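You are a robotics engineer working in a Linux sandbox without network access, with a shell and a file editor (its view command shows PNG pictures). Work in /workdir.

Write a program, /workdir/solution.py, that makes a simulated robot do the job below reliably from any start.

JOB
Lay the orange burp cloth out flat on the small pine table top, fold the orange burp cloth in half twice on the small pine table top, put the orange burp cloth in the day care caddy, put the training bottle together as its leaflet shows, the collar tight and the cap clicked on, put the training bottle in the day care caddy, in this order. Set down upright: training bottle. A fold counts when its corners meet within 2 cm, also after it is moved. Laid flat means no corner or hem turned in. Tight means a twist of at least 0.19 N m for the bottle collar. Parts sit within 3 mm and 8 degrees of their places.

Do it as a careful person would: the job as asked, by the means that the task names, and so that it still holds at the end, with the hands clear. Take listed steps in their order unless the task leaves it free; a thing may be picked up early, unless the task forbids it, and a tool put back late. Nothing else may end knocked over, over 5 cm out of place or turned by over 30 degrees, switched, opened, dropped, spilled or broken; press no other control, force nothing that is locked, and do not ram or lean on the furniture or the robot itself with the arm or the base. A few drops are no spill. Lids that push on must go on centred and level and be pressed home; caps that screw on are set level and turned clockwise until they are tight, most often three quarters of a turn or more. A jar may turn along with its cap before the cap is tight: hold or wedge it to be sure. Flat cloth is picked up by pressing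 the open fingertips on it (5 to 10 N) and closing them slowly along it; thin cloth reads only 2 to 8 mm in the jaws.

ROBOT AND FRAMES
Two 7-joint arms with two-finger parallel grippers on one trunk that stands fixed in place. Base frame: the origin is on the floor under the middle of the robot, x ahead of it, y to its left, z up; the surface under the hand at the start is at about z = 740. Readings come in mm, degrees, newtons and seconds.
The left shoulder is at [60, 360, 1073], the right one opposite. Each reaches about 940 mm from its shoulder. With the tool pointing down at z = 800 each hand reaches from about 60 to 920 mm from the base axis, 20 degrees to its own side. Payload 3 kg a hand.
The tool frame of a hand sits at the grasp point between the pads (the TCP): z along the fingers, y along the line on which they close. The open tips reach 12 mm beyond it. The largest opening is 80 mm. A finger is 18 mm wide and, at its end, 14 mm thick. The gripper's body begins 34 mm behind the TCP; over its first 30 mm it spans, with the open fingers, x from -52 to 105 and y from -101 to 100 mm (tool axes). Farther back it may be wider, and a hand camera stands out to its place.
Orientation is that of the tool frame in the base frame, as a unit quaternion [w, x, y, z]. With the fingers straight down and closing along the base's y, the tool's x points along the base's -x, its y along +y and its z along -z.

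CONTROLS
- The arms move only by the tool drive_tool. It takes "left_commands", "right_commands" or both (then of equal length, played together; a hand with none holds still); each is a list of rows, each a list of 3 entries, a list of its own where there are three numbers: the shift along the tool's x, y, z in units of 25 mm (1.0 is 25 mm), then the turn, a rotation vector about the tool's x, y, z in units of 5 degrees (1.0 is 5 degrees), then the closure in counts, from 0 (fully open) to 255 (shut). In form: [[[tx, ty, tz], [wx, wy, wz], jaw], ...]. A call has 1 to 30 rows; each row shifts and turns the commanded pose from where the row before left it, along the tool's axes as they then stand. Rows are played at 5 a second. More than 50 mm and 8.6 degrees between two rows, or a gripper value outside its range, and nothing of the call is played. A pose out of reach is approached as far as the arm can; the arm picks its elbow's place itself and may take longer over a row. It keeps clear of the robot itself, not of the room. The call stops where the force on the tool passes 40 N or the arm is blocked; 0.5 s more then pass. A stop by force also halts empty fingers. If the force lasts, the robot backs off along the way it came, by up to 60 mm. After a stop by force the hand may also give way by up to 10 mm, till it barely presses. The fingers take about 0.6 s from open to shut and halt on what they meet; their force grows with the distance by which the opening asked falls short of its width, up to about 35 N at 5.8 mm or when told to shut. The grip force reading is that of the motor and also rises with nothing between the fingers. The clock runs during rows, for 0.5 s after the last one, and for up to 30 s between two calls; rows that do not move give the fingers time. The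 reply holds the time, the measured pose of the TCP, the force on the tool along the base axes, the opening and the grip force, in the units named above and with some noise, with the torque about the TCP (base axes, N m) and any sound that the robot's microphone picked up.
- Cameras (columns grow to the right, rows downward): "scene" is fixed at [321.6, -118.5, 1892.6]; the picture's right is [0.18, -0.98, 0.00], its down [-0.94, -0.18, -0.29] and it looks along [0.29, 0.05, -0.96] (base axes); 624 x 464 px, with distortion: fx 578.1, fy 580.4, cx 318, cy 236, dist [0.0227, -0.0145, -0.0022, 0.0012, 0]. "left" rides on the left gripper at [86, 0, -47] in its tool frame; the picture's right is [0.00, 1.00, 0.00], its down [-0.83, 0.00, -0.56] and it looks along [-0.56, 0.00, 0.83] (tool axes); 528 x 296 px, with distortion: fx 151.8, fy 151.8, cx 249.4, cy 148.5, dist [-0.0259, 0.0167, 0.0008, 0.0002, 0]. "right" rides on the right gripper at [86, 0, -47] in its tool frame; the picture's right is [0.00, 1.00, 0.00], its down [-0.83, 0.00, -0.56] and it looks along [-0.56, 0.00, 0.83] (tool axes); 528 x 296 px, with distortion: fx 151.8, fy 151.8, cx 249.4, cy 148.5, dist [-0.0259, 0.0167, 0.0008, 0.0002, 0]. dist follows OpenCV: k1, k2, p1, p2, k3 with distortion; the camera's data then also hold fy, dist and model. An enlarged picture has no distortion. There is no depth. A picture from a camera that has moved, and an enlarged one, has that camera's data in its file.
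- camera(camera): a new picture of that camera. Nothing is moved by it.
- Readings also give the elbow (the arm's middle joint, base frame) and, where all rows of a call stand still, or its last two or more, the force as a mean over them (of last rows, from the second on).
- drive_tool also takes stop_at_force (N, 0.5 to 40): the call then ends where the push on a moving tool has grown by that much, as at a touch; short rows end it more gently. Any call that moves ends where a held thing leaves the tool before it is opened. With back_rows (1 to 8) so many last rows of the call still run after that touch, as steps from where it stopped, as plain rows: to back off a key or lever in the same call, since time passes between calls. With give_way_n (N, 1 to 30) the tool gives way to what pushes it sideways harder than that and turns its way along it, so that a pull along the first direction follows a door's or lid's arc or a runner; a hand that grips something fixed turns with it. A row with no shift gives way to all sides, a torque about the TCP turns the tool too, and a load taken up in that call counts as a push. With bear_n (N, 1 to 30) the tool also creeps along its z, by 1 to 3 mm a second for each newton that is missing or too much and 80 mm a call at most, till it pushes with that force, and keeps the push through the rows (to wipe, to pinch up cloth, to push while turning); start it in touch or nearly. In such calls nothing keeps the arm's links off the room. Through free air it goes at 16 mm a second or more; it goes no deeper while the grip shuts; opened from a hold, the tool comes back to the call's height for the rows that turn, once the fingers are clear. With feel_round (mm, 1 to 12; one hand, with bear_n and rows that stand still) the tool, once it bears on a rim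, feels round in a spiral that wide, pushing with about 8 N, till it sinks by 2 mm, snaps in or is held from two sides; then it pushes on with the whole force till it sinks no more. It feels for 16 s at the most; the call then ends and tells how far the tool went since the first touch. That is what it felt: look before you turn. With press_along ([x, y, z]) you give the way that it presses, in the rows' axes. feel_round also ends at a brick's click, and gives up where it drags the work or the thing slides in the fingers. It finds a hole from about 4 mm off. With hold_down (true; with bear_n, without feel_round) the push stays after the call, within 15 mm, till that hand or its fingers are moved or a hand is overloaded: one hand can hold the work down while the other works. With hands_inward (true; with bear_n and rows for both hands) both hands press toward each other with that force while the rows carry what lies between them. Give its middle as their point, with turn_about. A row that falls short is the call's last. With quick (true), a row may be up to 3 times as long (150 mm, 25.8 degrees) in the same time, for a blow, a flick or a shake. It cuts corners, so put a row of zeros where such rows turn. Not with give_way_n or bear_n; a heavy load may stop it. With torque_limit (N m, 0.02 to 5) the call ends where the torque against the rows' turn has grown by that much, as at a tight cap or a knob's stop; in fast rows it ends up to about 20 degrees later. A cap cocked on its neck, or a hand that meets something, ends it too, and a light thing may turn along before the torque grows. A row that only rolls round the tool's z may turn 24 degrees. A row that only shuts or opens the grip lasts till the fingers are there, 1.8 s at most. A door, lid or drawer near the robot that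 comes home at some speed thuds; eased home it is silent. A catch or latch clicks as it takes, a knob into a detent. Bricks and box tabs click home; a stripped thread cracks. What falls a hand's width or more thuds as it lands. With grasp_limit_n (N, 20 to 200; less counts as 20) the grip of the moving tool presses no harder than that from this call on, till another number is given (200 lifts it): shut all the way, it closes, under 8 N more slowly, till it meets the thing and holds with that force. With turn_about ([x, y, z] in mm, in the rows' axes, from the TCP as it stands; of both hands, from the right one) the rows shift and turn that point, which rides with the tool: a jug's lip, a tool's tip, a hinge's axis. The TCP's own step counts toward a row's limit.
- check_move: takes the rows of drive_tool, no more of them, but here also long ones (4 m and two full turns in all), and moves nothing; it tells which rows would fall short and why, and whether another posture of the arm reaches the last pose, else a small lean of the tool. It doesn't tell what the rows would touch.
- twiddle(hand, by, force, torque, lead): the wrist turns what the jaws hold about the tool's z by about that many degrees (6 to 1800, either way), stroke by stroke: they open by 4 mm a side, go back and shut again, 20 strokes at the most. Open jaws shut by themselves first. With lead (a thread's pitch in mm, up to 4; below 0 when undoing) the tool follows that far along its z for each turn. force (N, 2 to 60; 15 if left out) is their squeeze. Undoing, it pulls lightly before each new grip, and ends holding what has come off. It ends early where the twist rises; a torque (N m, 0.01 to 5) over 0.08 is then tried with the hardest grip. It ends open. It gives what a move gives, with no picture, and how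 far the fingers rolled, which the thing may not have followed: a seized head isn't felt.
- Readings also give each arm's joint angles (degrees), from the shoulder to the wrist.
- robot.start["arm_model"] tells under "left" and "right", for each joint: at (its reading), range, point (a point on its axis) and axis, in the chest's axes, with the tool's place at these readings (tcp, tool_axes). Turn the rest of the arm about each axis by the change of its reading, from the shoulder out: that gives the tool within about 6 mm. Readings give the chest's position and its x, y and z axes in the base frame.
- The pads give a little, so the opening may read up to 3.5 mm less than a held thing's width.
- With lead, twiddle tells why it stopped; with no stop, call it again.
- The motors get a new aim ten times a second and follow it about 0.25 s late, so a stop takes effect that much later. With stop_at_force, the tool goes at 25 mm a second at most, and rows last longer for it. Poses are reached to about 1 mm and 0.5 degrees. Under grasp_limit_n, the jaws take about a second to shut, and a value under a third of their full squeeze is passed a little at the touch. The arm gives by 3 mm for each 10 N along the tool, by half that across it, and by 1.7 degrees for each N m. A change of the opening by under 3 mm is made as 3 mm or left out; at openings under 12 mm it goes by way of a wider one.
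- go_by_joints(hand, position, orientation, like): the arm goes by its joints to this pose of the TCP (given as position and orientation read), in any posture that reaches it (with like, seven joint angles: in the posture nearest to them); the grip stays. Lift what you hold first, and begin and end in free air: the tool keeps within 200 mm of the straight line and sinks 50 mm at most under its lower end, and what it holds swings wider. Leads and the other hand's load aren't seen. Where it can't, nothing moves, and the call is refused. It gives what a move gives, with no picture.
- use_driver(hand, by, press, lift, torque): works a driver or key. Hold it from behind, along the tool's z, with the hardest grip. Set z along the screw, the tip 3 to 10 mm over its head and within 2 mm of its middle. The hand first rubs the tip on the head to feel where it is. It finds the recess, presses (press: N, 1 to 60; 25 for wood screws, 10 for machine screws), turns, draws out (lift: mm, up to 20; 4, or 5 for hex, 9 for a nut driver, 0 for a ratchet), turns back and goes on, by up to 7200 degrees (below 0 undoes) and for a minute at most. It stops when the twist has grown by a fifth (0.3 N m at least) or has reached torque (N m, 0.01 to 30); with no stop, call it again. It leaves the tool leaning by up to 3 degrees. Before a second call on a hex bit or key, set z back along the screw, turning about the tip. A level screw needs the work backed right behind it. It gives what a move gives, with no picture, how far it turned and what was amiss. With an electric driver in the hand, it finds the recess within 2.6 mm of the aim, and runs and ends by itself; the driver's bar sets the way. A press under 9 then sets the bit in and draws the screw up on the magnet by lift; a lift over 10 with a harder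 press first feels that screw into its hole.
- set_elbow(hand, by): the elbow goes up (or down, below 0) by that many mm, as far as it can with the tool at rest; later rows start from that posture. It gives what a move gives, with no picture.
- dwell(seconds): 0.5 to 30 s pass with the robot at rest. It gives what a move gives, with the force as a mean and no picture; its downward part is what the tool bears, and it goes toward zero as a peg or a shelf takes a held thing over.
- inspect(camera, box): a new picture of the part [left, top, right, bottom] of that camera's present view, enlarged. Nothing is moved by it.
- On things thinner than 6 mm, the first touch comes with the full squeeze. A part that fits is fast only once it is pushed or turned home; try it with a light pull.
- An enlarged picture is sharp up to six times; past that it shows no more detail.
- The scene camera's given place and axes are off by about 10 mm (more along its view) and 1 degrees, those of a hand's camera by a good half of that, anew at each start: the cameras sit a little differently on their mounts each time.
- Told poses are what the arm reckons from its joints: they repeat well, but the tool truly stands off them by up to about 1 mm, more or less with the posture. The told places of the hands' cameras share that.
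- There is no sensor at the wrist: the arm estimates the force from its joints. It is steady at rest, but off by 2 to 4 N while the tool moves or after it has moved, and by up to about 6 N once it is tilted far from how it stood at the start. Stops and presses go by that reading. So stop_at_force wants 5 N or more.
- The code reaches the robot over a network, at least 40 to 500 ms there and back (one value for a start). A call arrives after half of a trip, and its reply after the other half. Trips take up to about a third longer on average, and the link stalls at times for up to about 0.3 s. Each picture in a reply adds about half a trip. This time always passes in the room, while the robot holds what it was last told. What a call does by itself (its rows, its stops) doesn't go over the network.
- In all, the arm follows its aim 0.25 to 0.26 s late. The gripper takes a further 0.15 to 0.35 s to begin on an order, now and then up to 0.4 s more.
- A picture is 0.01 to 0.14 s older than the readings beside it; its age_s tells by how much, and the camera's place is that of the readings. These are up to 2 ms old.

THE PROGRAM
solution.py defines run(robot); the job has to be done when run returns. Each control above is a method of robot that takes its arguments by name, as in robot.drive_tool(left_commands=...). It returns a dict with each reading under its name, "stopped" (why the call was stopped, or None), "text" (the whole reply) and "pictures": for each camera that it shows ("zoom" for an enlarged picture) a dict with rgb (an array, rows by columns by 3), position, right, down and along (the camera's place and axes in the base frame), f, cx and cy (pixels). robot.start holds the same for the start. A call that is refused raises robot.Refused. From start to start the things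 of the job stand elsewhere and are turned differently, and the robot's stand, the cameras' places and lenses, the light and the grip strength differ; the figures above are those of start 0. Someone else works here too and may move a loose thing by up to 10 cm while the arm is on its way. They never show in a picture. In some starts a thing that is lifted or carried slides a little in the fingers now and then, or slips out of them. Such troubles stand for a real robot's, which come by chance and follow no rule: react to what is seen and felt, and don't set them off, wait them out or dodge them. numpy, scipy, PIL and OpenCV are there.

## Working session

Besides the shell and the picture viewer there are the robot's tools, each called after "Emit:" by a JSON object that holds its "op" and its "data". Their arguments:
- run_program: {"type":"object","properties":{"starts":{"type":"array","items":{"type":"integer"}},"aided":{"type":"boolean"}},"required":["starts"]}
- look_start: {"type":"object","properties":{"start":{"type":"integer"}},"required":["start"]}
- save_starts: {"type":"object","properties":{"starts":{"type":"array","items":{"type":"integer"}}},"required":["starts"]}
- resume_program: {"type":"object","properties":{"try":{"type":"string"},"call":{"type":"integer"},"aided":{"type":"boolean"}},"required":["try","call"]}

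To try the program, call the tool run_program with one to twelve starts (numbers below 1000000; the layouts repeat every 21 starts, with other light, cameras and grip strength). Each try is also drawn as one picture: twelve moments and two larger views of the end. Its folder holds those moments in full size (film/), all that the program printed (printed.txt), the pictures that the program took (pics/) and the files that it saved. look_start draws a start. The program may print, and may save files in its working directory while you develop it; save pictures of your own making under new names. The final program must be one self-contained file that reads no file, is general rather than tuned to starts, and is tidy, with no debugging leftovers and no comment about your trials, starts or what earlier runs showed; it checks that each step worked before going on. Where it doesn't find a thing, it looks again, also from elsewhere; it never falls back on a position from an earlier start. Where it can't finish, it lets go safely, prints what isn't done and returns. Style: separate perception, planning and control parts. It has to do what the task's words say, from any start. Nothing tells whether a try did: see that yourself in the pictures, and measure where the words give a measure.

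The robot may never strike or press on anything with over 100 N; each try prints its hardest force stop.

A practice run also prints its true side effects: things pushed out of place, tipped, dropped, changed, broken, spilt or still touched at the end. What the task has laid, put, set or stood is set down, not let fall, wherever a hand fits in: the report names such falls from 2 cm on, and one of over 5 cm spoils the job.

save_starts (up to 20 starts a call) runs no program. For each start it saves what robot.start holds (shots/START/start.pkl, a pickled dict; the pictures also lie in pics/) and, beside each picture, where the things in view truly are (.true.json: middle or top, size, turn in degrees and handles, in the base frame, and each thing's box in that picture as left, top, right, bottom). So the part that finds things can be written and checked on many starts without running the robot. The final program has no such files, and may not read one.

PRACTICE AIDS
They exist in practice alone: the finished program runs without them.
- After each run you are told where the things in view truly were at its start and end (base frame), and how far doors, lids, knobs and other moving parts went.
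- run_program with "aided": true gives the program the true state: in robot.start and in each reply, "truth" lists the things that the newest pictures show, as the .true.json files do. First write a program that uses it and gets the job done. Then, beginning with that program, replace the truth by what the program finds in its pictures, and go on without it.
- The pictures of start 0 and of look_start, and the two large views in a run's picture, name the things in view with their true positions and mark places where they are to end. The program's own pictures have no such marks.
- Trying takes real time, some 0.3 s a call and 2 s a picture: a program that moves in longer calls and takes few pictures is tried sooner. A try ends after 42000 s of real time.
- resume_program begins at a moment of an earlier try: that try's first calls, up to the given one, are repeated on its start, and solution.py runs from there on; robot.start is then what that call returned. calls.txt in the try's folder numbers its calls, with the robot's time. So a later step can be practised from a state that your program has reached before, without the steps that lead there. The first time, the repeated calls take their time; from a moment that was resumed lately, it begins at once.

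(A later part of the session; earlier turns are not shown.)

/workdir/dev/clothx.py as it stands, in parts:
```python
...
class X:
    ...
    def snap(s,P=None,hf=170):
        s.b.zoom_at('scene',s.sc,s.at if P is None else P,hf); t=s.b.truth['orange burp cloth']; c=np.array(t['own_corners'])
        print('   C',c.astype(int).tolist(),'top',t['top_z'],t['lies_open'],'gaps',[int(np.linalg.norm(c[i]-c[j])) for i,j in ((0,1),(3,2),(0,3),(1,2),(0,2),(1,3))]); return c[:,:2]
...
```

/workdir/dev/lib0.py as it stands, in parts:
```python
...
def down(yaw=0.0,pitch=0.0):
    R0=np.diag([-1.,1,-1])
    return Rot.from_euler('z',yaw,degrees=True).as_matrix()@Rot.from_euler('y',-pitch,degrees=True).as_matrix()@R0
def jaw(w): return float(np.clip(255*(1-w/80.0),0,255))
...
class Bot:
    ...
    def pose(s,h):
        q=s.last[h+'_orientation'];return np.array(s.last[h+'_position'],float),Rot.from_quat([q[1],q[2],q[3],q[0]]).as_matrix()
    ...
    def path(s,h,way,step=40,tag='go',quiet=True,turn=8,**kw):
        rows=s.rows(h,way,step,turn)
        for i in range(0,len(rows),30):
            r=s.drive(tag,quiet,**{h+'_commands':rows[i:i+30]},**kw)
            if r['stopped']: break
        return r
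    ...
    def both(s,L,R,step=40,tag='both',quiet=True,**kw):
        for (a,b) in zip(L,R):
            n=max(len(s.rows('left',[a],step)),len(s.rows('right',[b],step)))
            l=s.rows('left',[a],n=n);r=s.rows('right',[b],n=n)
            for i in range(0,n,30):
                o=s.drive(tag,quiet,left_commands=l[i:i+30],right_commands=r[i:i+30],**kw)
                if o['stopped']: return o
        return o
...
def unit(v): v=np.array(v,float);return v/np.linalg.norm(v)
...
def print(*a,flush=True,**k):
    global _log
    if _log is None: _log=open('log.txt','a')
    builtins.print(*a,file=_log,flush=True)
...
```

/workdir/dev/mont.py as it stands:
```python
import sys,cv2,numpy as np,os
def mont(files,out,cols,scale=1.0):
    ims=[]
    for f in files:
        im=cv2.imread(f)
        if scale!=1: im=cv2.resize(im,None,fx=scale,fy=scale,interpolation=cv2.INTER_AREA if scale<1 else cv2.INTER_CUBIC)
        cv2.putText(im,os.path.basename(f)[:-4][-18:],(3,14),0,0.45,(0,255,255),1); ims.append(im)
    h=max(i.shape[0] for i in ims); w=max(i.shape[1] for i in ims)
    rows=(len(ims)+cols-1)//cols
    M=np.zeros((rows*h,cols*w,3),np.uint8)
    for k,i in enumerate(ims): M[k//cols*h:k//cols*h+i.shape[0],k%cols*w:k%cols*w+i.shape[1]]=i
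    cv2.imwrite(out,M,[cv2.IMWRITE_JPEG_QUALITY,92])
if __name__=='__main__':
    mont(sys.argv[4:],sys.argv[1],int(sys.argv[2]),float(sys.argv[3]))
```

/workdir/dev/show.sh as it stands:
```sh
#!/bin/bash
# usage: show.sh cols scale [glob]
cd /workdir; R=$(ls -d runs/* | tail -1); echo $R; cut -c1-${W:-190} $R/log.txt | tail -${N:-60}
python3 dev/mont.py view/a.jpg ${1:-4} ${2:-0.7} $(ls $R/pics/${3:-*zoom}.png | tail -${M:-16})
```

Emit:
{"op": "resume_program", "data": {"try": "023_start15", "call": 27, "aided": true}}

```text
start 15: the program ran to its end; ended at 95 s after 27 calls; force stops 0; side effects: none; picture: runs/027_start15/film.png
truly, at the start (base frame, mm): orange burp cloth middle [606.0, -102.0, 751.0], its own corners [[505.0, -196.0, 741.0], [737.0, -275.0, 746.0], [709.0, -6.0, 741.0], [475.0, 71.0, 742.0]], 59% lying open; small pine table top top [760.0, -82.0, 740.0], turned 90.0 degrees; day caddy top [620.0, -395.0, 744.0], turned -90.0 degrees; training bottle middle [621.0, 231.0, 789.0], turned 8.0 degrees; name band middle [774.0, 111.0, 749.0], turned 20.0 degrees; handle ring middle [487.0, 285.0, 757.0], turned -90.0 degrees; air vent middle [473.0, 146.0, 751.0], turned 128.0 degrees; bottle nipple middle [608.0, 148.0, 758.0], turned 151.0 degrees; bottle collar middle [636.0, 323.0, 752.0], turned -114.0 degrees; travel cap middle [807.0, 231.0, 761.0], turned -62.0 degrees; day care caddy middle [620.0, -395.0, 770.0], turned -90.0 degrees; lemon bar middle [550.0, 483.0, 754.0], turned -89.0 degrees; chocolate chip blondie middle [660.0, 483.0, 754.0], turned -93.0 degrees; small baking sheet middle [605.0, 520.0, 746.0], turned -90.0 degrees; fudge brownie middle [550.0, 558.0, 754.0], turned -87.0 degrees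; raspberry bar middle [660.0, 558.0, 754.0], turned -91.0 degrees
truly, at the end (base frame, mm): orange burp cloth middle [611.0, -25.0, 750.0], its own corners [[549.0, -114.0, 741.0], [579.0, -122.0, 741.0], [562.0, -123.0, 741.0], [533.0, -98.0, 741.0]], 26% lying open; small pine table top top [760.0, -82.0, 740.0], turned 90.0 degrees; training bottle middle [621.0, 231.0, 789.0], turned 8.0 degrees; name band middle [775.0, 112.0, 749.0], turned 19.0 degrees; handle ring middle [487.0, 285.0, 757.0], turned -90.0 degrees; air vent middle [473.0, 146.0, 751.0], turned 128.0 degrees; bottle nipple middle [608.0, 148.0, 758.0], turned 151.0 degrees; bottle collar middle [636.0, 323.0, 752.0], turned -114.0 degrees; travel cap middle [807.0, 231.0, 761.0], turned -62.0 degrees; bottle leaflet middle [960.0, -11.0, 873.0], turned -90.0 degrees
```

```bash
M=7 N=30 W=130 /workdir/dev/show.sh 4 0.62; tail -1 $(ls -d /workdir/runs/* | tail -1)/calls.txt
```

```text
runs/027_start15
   C [[553, -251, 741], [557, -253, 741], [560, 117, 742], [544, 117, 741]] top 759.0 0.5 gaps [4, 16, 368, 370, 368, 370]
[69.2/14] touch right [613.3, -67.3, 754.4] F=[-1.0, -0.1, 1.5] w=78.1 g=0.4 ['stopped in row 8 (right hand): the force on the too
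[70.4/18] multi right [613.8, -67.1, 754.0] F=[-3.6, -0.2, 12.0] w=78.4 g=0.0 
[73.6/31] multi right [614.7, -66.1, 753.9] F=[0.7, 0.1, 10.2] w=33.9 g=0.1 
[74.4/34] ease right [612.4, -67.1, 754.4] F=[0.5, -0.9, -0.1] w=33.9 g=0.1 
[75.2/37] ease right [612.6, -67.3, 756.8] F=[0.3, -0.1, -1.5] w=33.9 g=0.0 
[76.7/43] multi right [612.6, -67.2, 758.0] F=[-1.5, 1.3, 1.0] w=2.5 g=42.9 
   C [[543, -205, 741], [562, -210, 741], [549, 86, 742], [529, 76, 741]] top 785.0 0.4 gaps [19, 22, 281, 296, 291, 287]
[78.7/54] go right [612.4, -67.2, 821.9] F=[-0.8, 0.9, -3.0] w=2.5 g=42.8 
   C [[545, -180, 741], [564, -186, 741], [545, 56, 743], [527, 45, 741]] top 847.0 0.34 gaps [19, 21, 225, 242, 236, 233]
[81.7/67] go right [613.3, -66.9, 945.6] F=[-2.3, 1.3, -2.3] w=2.5 g=43.5 
   C [[549, -89, 786], [579, -81, 771], [551, -72, 773], [530, -70, 792]] top 971.0 0.07 gaps [34, 28, 27, 29, 21, 54]
   C [[552, -162, 741], [579, -145, 740], [566, -151, 741], [529, -115, 741]] top 887.0 0.15 gaps [31, 51, 52, 14, 17, 58]
   C [[548, -112, 741], [579, -121, 741], [562, -123, 741], [533, -98, 741]] top 795.0 0.23 gaps [32, 38, 20, 17, 17, 51]
   C [[549, -114, 741], [579, -122, 741], [562, -123, 741], [533, -98, 741]] top 773.0 0.26 gaps [31, 38, 22, 17, 15, 51]
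   C [[549, -114, 741], [579, -122, 741], [562, -123, 741], [533, -98, 741]] top 773.0 0.26 gaps [31, 38, 22, 17, 15, 51]
54 95.1 s inspect
```

View /workdir/view/a.jpg

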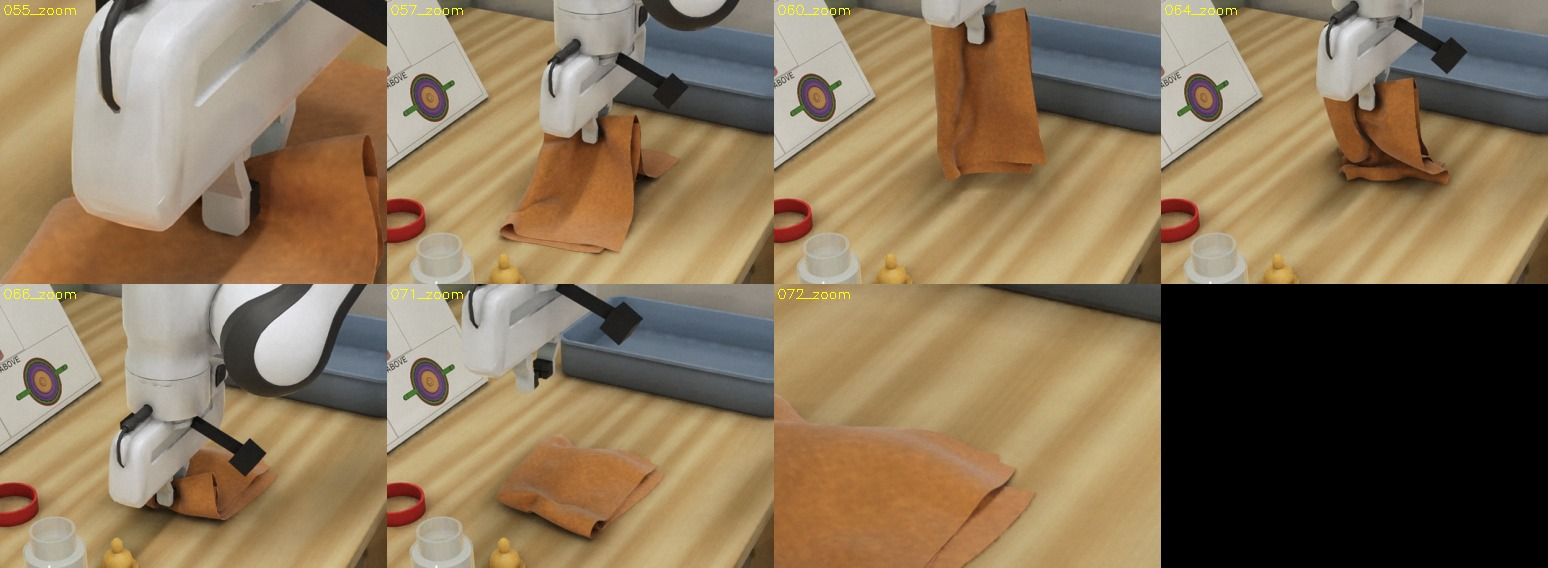

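```bash
cd /workdir; cat >> dev/lib0.py <<'EOF'
def tip(R,d,deg):
    """lean the hand forward along horizontal d (fingers trail)"""
    return Rot.from_rotvec(np.radians(deg)*np.cross([0,0,1],[*d,0])).as_matrix()@R
EOF
cat > solution.py <<'EOF'
import sys; sys.path.insert(0,'/workdir/dev')
from clothx import *
def run(robot):
    x=X(robot); c=x.snap(); b=x.b
    W=48; side=18
    u=unit(c[1]-c[0]+c[2]-c[3]); v=np.array([-u[1],u[0]]); yaw=np.degrees(np.arctan2(u[1],u[0]))
    P={'right':(c[1]+c[0])/2+side*v,'left':(c[2]+c[3])/2-side*v}; Y={'right':yaw-90,'left':yaw+90}
    b.jaw={'left':jaw(W),'right':jaw(W)}
    for z in (900,775): b.both([([*P['left'],z],down(Y['left']))],[([*P['right'],z],down(Y['right']))],step=25)
    b.pinch2(['left','right'],W,F=11,dw=8)
    p0={h:b.pose(h)[0]*[1,1,0]+[0,0,753] for h in P}
    def at(s,z,t): return {h:(p0[h]+[*(s*u-6*v),z],tip(down(Y[h]),u,t)) for h in P}
    def seg(a,c,n):
        W=[at(*(np.array(a)+(np.array(c)-a)*(i+1)/n)) for i in range(n)]
        b.multi({h:[w[h] for w in W] for h in P})
    b.many(at(0,135,0),16); x.snap()
    for name,pts in [('plain',[(-130,118,0),(-80,98,0),(30,30,0),(70,11,0),(110,11,0)]),
                     ('tilt',[(-130,118,0),(-80,98,10),(10,55,35),(60,30,35),(110,30,35)]),
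                     ('high',[(-130,118,0),(-80,98,0),(-10,70,0),(50,50,0),(110,50,0)]),
                     ('hightilt',[(-130,118,0),(-80,98,20),(-20,70,45),(40,55,45),(100,55,45)])]:
        print(name); b.many(at(-130,135,0),25); last=(-130,135,0)
        for k,p in enumerate(pts):
            seg(last,p,int(max(2,np.hypot(p[0]-last[0],p[1]-last[1])/12,abs(p[2]-last[2])/6))); last=p
            if k>=2: x.snap()
        b.many(at(0,135,0),25)
EOF
```

```text
(no output)
```

Emit:
{"op": "resume_program", "data": {"try": "013_start15", "call": 10, "aided": true}}

```text
start 15: the program ran to its end; ended at 89 s after 52 calls; force stops 0; side effects: burp cloth is still touched; picture: runs/028_start15/film.png
truly, at the start (base frame, mm): orange burp cloth middle [606.0, -102.0, 751.0], its own corners [[505.0, -196.0, 741.0], [737.0, -275.0, 746.0], [709.0, -6.0, 741.0], [475.0, 71.0, 742.0]], 59% lying open; small pine table top top [760.0, -82.0, 740.0], turned 90.0 degrees; day caddy top [620.0, -395.0, 744.0], turned -90.0 degrees; training bottle middle [621.0, 231.0, 789.0], turned 8.0 degrees; name band middle [774.0, 111.0, 749.0], turned 20.0 degrees; handle ring middle [487.0, 285.0, 757.0], turned -90.0 degrees; air vent middle [473.0, 146.0, 751.0], turned 128.0 degrees; bottle nipple middle [608.0, 148.0, 758.0], turned 151.0 degrees; bottle collar middle [636.0, 323.0, 752.0], turned -114.0 degrees; travel cap middle [807.0, 231.0, 761.0], turned -62.0 degrees; day care caddy middle [620.0, -395.0, 770.0], turned -90.0 degrees; lemon bar middle [550.0, 483.0, 754.0], turned -89.0 degrees; chocolate chip blondie middle [660.0, 483.0, 754.0], turned -93.0 degrees; small baking sheet middle [605.0, 520.0, 746.0], turned -90.0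 degrees; fudge brownie middle [550.0, 558.0, 754.0], turned -87.0 degrees; raspberry bar middle [660.0, 558.0, 754.0], turned -91.0 degrees
truly, at the end (base frame, mm): orange burp cloth middle [605.0, -68.0, 814.0], its own corners [[583.0, -258.0, 759.0], [608.0, -258.0, 754.0], [597.0, 118.0, 758.0], [590.0, 116.0, 754.0]], 14% lying open; small pine table top top [760.0, -82.0, 740.0], turned 90.0 degrees; training bottle middle [621.0, 231.0, 789.0], turned 8.0 degrees; name band middle [776.0, 112.0, 749.0], turned 19.0 degrees; handle ring middle [487.0, 285.0, 757.0], turned -90.0 degrees; air vent middle [473.0, 146.0, 751.0], turned 128.0 degrees; bottle nipple middle [608.0, 148.0, 758.0], turned 151.0 degrees; bottle collar middle [636.0, 323.0, 752.0], turned -114.0 degrees; travel cap middle [807.0, 231.0, 761.0], turned -62.0 degrees; day care caddy middle [620.0, -395.0, 770.0], turned -90.0 degrees; bottle leaflet middle [960.0, -11.0, 873.0], turned -90.0 degrees; lemon bar middle [550.0, 483.0, 754.0], turned -89.0 degrees; chocolate chip blondie middle [660.0, 483.0, 754.0], turned -93.0 degrees; small baking sheet middle [605.0, 520.0, 746.0], turned -90.0 degrees
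```

```bash
M=13 N=30 W=130 /workdir/dev/show.sh 5 0.55; tail -1 $(ls -d /workdir/runs/* | tail -1)/calls.txt
```

```text
runs/028_start15
   C [[470, -242, 741], [747, -252, 741], [740, 121, 741], [464, 119, 741]] top 749.0 0.97 gaps [277, 276, 361, 373, 452, 466]
[28.0/11] touch left [601.9, 102.6, 753.5] F=[-0.2, 0.7, 1.9] w=47.6 g=0.2 ['stopped in row 7 (left hand): the force on the tool c
[31.0/19] touch right [610.1, -229.7, 753.9] F=[-0.4, 1.0, 0.7] w=48.2 g=0.1 ['stopped in row 6 (right hand): the force on the too
[32.8/25] multi left [602.6, 102.3, 753.1] F=[-2.5, 0.8, 10.9] w=47.9 g=0.0 
[32.8/25] multi right [611.2, -229.1, 753.6] F=[-0.8, -1.8, 10.1] w=47.9 g=0.4 
[37.0/41] multi left [603.0, 101.9, 753.2] F=[0.8, -1.0, 9.6] w=2.0 g=43.2 
[37.0/41] multi right [611.0, -228.8, 753.6] F=[-3.4, 0.3, 10.8] w=2.0 g=35.4 
   C [[591, -255, 753], [599, -255, 749], [616, 114, 753], [586, 115, 750]] top 887.0 0.14 gaps [8, 30, 370, 369, 369, 370]
plain
   C [[530, -259, 741], [541, -263, 741], [528, 111, 741], [520, 114, 741]] top 787.0 0.46 gaps [11, 8, 373, 374, 370, 377]
   C [[563, -259, 741], [570, -263, 741], [561, 112, 741], [553, 114, 741]] top 768.0 0.49 gaps [8, 8, 373, 375, 371, 377]
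   C [[604, -260, 741], [611, -264, 741], [601, 110, 741], [592, 113, 741]] top 768.0 0.48 gaps [8, 9, 373, 374, 370, 377]
tilt
   C [[514, -257, 741], [525, -260, 741], [513, 111, 741], [504, 114, 741]] top 813.0 0.44 gaps [11, 9, 371, 371, 368, 374]
   C [[552, -259, 741], [560, -262, 741], [547, 110, 741], [540, 114, 741]] top 787.0 0.49 gaps [8, 8, 373, 372, 369, 376]
   C [[578, -261, 741], [585, -264, 741], [567, 108, 741], [561, 112, 741]] top 787.0 0.49 gaps [7, 7, 373, 372, 369, 376]
high
   C [[515, -258, 741], [522, -260, 741], [515, 114, 741], [502, 113, 741]] top 827.0 0.38 gaps [7, 13, 371, 374, 372, 373]
   C [[563, -259, 742], [570, -262, 741], [561, 112, 741], [549, 112, 741]] top 807.0 0.43 gaps [7, 12, 371, 374, 371, 374]
   C [[621, -260, 742], [627, -263, 741], [619, 112, 741], [607, 112, 741]] top 807.0 0.43 gaps [6, 12, 372, 375, 372, 375]
hightilt
   C [[496, -258, 741], [504, -260, 741], [495, 114, 741], [483, 114, 741]] top 827.0 0.41 gaps [8, 12, 372, 374, 372, 374]
   C [[547, -259, 741], [554, -261, 741], [542, 112, 741], [532, 112, 741]] top 812.0 0.44 gaps [7, 10, 371, 373, 371, 373]
   C [[560, -261, 742], [567, -263, 741], [551, 110, 741], [541, 111, 741]] top 813.0 0.43 gaps [7, 10, 372, 373, 371, 374]
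62 89.0 s drive_tool
```

View /workdir/view/a.jpg

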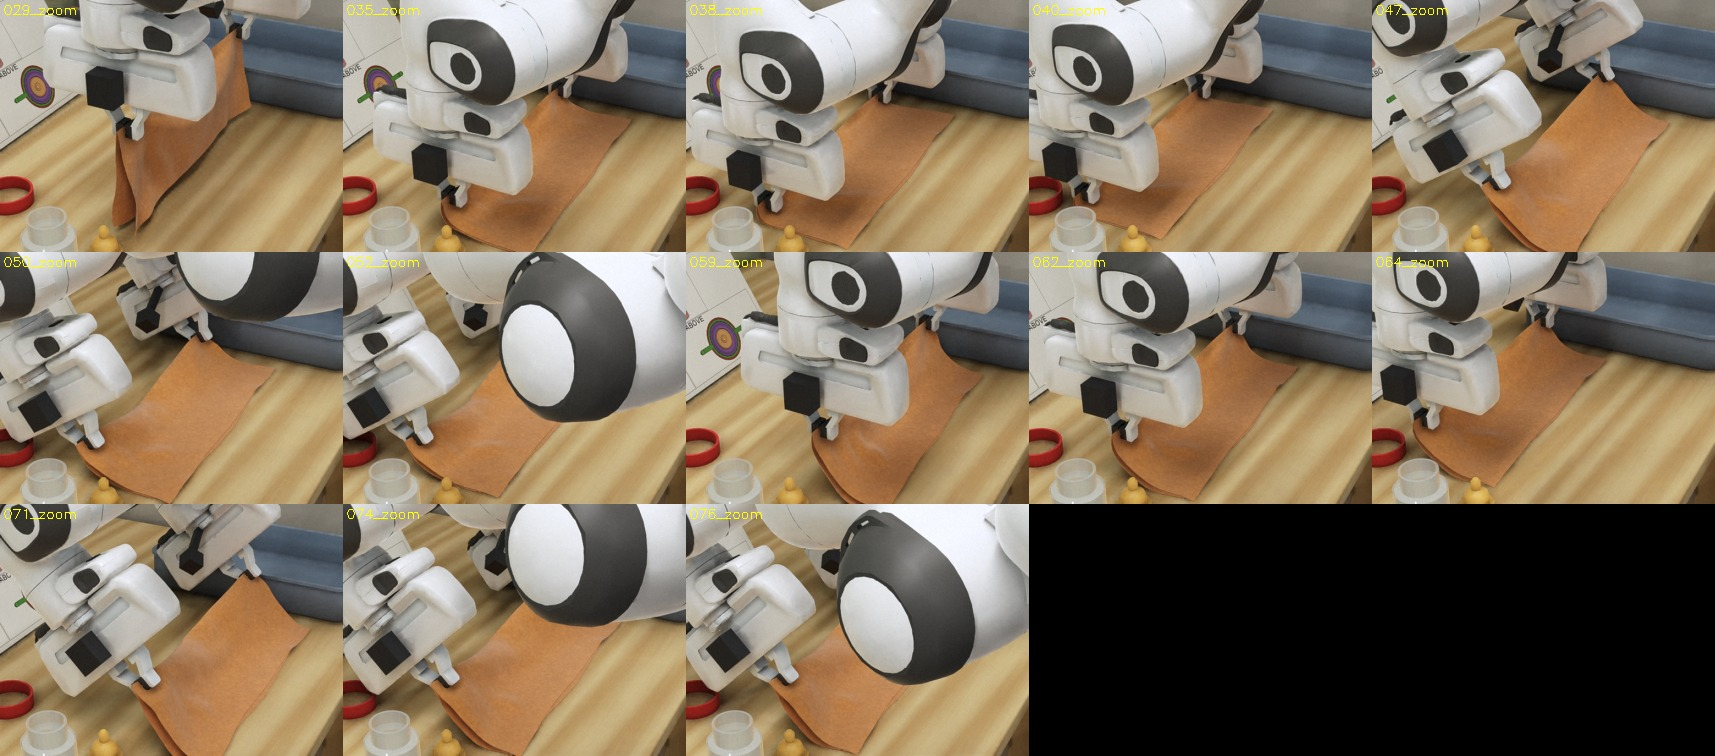

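```bash
cd /workdir; ls; ls dev; ls runs | tail -20; cat dev/lib0.py
```

```text
dev
pics
runs
shots
solution.py
start0
view
__pycache__
clothx.py
layouts.py
lib0.py
mont.py
quiet.txt
show.sh
009_start19
010_start19
011_start19
012_start19
013_start15
014_start15
015_start8
016_start8
017_start8
018_start15
019_start15
020_start15
021_start15
022_start15
023_start15
024_start15
025_start15
026_start15
027_start15
028_start15
import numpy as np, cv2, time, pickle
from scipy.spatial.transform import Rotation as Rot
np.set_printoptions(precision=2,suppress=True,linewidth=200)
def down(yaw=0.0,pitch=0.0):
    R0=np.diag([-1.,1,-1])
    return Rot.from_euler('z',yaw,degrees=True).as_matrix()@Rot.from_euler('y',-pitch,degrees=True).as_matrix()@R0
def jaw(w): return float(np.clip(255*(1-w/80.0),0,255))
def project(pic,P):
    P=np.atleast_2d(P)-pic['position']
    x=P@pic['right'];y=P@pic['down'];z=P@pic['along']
    x=x/z;y=y/z
    if 'dist' in pic:
        k1,k2,p1,p2,k3=pic['dist'];r=x*x+y*y;g=1+k1*r+k2*r*r+k3*r**3
        x,y=x*g+2*p1*x*y+p2*(r+2*x*x),y*g+p1*(r+2*y*y)+2*p2*x*y
    return np.stack([pic['f']*x+pic['cx'],pic.get('fy',pic['f'])*y+pic['cy']],1)
class Bot:
    def __init__(s,robot):
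        s.r=robot;s.last=dict(robot.start);s.jaw={h:(0 if s.last[h+'_width']>79 else 255) for h in('left','right')};s.truth={};s.upd(robot.start);s.t0=time.time()
    def upd(s,r):
        s.last.update(r)
        for t in r.get('truth',[]) or []: s.truth[t['name']]=t
        return r
    def pose(s,h):
        q=s.last[h+'_orientation'];return np.array(s.last[h+'_position'],float),Rot.from_quat([q[1],q[2],q[3],q[0]]).as_matrix()
    def rows(s,h,way,step=40,turn=8,n=None):
        p,R=s.pose(h);rows=[]
        for P,Q in way:
            P=p if P is None else np.array(P,float);Q=R if Q is None else Q
            w=Rot.from_matrix(R.T@Q).as_rotvec()
            k=n or max(1,int(np.ceil(np.linalg.norm(P-p)/step)),int(np.ceil(np.degrees(np.linalg.norm(w))/turn)))
            d=(P-p)/k;dR=Rot.from_rotvec(w/k).as_matrix()
            for i in range(k):
                rows.append([(R.T@d/25).tolist(),(np.degrees(w/k)/5).tolist(),s.jaw[h]]);R=R@dR
            p=P
        return rows
    def drive(s,tag='',quiet=False,**kw):
        r=s.upd(s.r.drive_tool(**kw))
        if not quiet or r['stopped']:
            for h in('left','right'):
                if h+'_commands' in kw: s.show(h,tag,r)
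        return r
    def show(s,h,tag,r):
        extra=[l for l in r['text'].split('\n') if not l.startswith(('left_','right_','time','chest','left joints','right joints'))]
        print(f"[{r.get('time')} /{time.time()-s.t0:.0f}] {tag} {h} p={r[h+'_position']} F={r[h+'_force']} T={r[h+'_ft_torque']} w={r[h+'_width']} g={r[h+'_grasp_force']} {extra or ''}",flush=True)
    def go(s,h,P=None,Q=None,step=40,tag='go',quiet=True,turn=8,**kw):
        return s.path(h,[(P,Q)],step,tag,quiet,turn,**kw)
    def path(s,h,way,step=40,tag='go',quiet=True,turn=8,**kw):
        rows=s.rows(h,way,step,turn)
        for i in range(0,len(rows),30):
            r=s.drive(tag,quiet,**{h+'_commands':rows[i:i+30]},**kw)
            if r['stopped']: break
        return r
    def rel(s,h,d,step=40,**kw): return s.go(h,s.pose(h)[0]+np.array(d,float),None,step,**kw)
    def grip(s,h,w,n=2,**kw):
        s.jaw[h]=jaw(w);return s.drive('grip',**{h+'_commands':[[[0,0,0],[0,0,0],s.jaw[h]]]*n},**kw)
    def both(s,L,R,step=40,tag='both',quiet=True,**kw):
        for (a,b) in zip(L,R):
            n=max(len(s.rows('left',[a],step)),len(s.rows('right',[b],step)))
            l=s.rows('left',[a],n=n);r=s.rows('right',[b],n=n)
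            for i in range(0,n,30):
                o=s.drive(tag,quiet,left_commands=l[i:i+30],right_commands=r[i:i+30],**kw)
                if o['stopped']: return o
        return o
    def cam(s,c):
        r=s.upd(s.r.camera(camera=c));return r['pictures'][c]
    def zoom(s,c,box):
        r=s.upd(s.r.inspect(camera=c,box=[int(round(b)) for b in box]));return r['pictures']['zoom']
    def zoom_at(s,c,pic,P,half):
        u,v=project(pic,P)[0];z=(np.array(P)-pic['position'])@pic['along'];H,W=pic['rgb'].shape[:2]
        hv=pic['f']*half/z;hu=hv*W/H
        return s.zoom(c,[max(0,u-hu),max(0,v-hv),min(W,u+hu),min(H,v+hv)])
    def tell(s,*names):
        for n in names:
            t=s.truth.get(n);print('   TRUTH',{k:v for k,v in t.items() if k not in('box','corners')} if t else (n,None),flush=True)
    def cloth(s):
        t=s.truth['orange burp cloth'];c=np.array(t['own_corners'])
        print('   CLOTH',c.astype(int).tolist(),'top',t['top_z'],'open',t['lies_open'],'sides',np.linalg.norm(c-np.roll(c,-1,0),axis=1).round(),'diag',np.linalg.norm(c[:2]-c[2:],axis=1).round(),{k:v for k,v in t.items() if k not in('own_corners','corners','top_z','lies_open','name','centre','box')},flush=True);return c
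def unit(v): v=np.array(v,float);return v/np.linalg.norm(v)
def _multi(s,ways,jaws=None,tag='multi',quiet=True,**kw):
    """ways: hand -> list of (P,R), one per row"""
    rows={}
    for h,way in ways.items():
        p,R=s.pose(h);out=[]
        for i,(P,Q) in enumerate(way):
            P=p if P is None else np.array(P,float);Q=R if Q is None else Q
            if jaws is not None: s.jaw[h]=jaw(jaws[i])
            out.append([(R.T@(P-p)/25).tolist(),(np.degrees(Rot.from_matrix(R.T@Q).as_rotvec())/5).tolist(),s.jaw[h]]);p,R=P,Q
        rows[h]=out
    n=len(out)
    for i in range(0,n,30):
        r=s.drive(tag,quiet,**{h+'_commands':v[i:i+30] for h,v in rows.items()},**kw)
        if r['stopped']: break
    return r
Bot.multi=_multi
import builtins
_log=None
def print(*a,flush=True,**k):
    global _log
    if _log is None: _log=open('log.txt','a')
    builtins.print(*a,file=_log,flush=True)
def _show(s,h,tag,r):
    extra=[l[:70] for l in r['text'].split('\n') if not l.startswith(('left_','right_','time','chest','left joints','right joints','stops so far'))]
    print(f"[{r.get('time')}/{time.time()-s.t0:.0f}] {tag} {h} {r[h+'_position']} F={r[h+'_force']} w={r[h+'_width']} g={r[h+'_grasp_force']} {extra or ''}")
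Bot.show=_show
def _touch(s,hs,z0,extra=2.5):
    for h in hs:
        s.go(h,[*s.pose(h)[0][:2],z0],None,15)
        s.drive('touch',**{h+'_commands':[[[0,0,1.5/25],[0,0,0],s.jaw[h]]]*16},stop_at_force=5)
    s.drive('press',**{h+'_commands':[[[0,0,extra/25],[0,0,0],s.jaw[h]]]+[[[0,0,0],[0,0,0],s.jaw[h]]]*2 for h in hs})
Bot.touch=_touch
def _pinch(s,hs,W,z0=760,extra=2.5,dw=8):
    s.touch(hs,z0,extra)
    ws=list(np.arange(W-dw,9,-dw))+[0]
    for w in ws:
        for h in hs: s.jaw[h]=jaw(w)
        s.drive('shut%d'%w,quiet=w>0,**{h+'_commands':[[[0,0,0],[0,0,0],s.jaw[h]]] for h in hs})
Bot.pinch=_pinch
def _pinch2(s,hs,W,F=7,dw=4,z0=760):
    for h in hs:
        s.go(h,[*s.pose(h)[0][:2],z0],None,10)
        s.drive('touch',**{h+'_commands':[[[0,0,1.5/25],[0,0,0],s.jaw[h]]]*20},stop_at_force=5)
    s.multi({h:[(None,None)]*3 for h in hs},bear_n=F,quiet=False)
    ws=list(np.arange(W-dw,5,-dw))+[0]
    for k in range(3):
        r=s.multi({h:[(None,None)]*len(ws) for h in hs},ws,quiet=False,bear_n=F)
        if not r['stopped']: break
        w=max(s.last[h+'_width'] for h in hs); ws=[x for x in ws if x<w-3] or [0]
Bot.pinch2=_pinch2
SH={'left':np.array([60,360,1073.]),'right':np.array([60,-360,1073.])}
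def stretch(h,P,R):
    z=R[:,2];w=np.array(P)-207*z-SH[h];r=w-(w@z)*z
    return np.linalg.norm(w-88*unit(r))
def lean(h,Ps,R,lim=703):
    far=max(Ps,key=lambda P:stretch(h,P,R)); r=unit([*(np.array(far)-SH[h])[:2],0]); ax=np.cross(r,[0,0,1])
    for a in range(0,26):
        Q=Rot.from_rotvec(np.radians(a)*ax).as_matrix()@R
        if all(stretch(h,P,Q)<lim for P in Ps): break
    print('lean',a); return Q
def _drag(s,moves,z0=765,up=120,F=5):
    """moves: hand->(from,to,yaw)"""
    hs=list(moves)
    for h in hs: s.jaw[h]=255
    for z in (900,790): s.many({h:([*moves[h][0],z],down(moves[h][2])) for h in hs})
    s.touch(hs,z0,1.5)
    p={h:s.pose(h)[0] for h in hs}; n=int(max(3,max(np.linalg.norm(moves[h][1]-p[h][:2]) for h in hs)/6))
    s.multi({h:[(p[h]+(np.array([*moves[h][1],p[h][2]])-p[h])*(i+1)/n,None) for i in range(n)] for h in hs},quiet=False,bear_n=F)
    s.many({h:(s.pose(h)[0]+[0,0,up],None) for h in hs})
def _many(s,goal,step=40,**kw):
    if len(goal)==2: return s.both([goal['left']],[goal['right']],step,**kw)
    for h,(P,Q) in goal.items(): return s.go(h,P,Q,step,**kw)
Bot.drag=_drag;Bot.many=_many
def lay(top,dirn,L,z1,brush=60,n=16,run=1.15):
    """from hanging: list of points; top = TCP at which the hem just touches"""
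    d=np.array([*dirn,0.]);top=np.array(top,float);H=top[2]-z1
    W=[top+[0,0,12]+d*0]+[top+[0,0,12]+(d*brush-[0,0,24])*(i+1)/5 for i in range(5)]
    a=W[-1]; H=a[2]-z1
    return W+[a+(d*H*run-np.array([0,0,H]))*(i+1)/n for i in range(n)]
def _pinch3(s,hs,W,F=12,w1=34,up=1.5,dw=9,z0=762):
    for h in hs:
        s.go(h,[*s.pose(h)[0][:2],z0],None,10)
        s.drive('touch',quiet=True,**{h+'_commands':[[[0,0,1.5/25],[0,0,0],s.jaw[h]]]*20},stop_at_force=5)
    s.multi({h:[(None,None)]*3 for h in hs},bear_n=F,quiet=False)
    ws=list(np.linspace(W,w1,int(round((W-w1)/dw))+1)[1:])
    for k in range(3):
        r=s.multi({h:[(None,None)]*len(ws) for h in hs},ws,quiet=False,bear_n=F)
        if not r['stopped']: break
        w=max(s.last[h+'_width'] for h in hs); ws=[x for x in ws if x<w-3]
        if not ws: break
    z={h:s.pose(h)[0][2] for h in hs}
    for k in range(8):
        need={h:(0.6*F if k==0 else z[h]+up-s.pose(h)[0][2]) for h in hs}
        need={h:d for h,d in need.items() if d>0.4}
        if not need: break
        s.drive('ease',**{h+'_commands':[[[0,0,-d/25],[0,0,0],s.jaw[h]]] for h,d in need.items()})
    for k in range(3):
        r=s.multi({h:[(None,None)]*2 for h in hs},[0,0],quiet=False)
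        if not r['stopped']: break
Bot.pinch3=_pinch3
def tip(R,d,deg):
    """lean the hand forward along horizontal d (fingers trail)"""
    return Rot.from_rotvec(np.radians(deg)*np.cross([0,0,1],[*d,0])).as_matrix()@R
```

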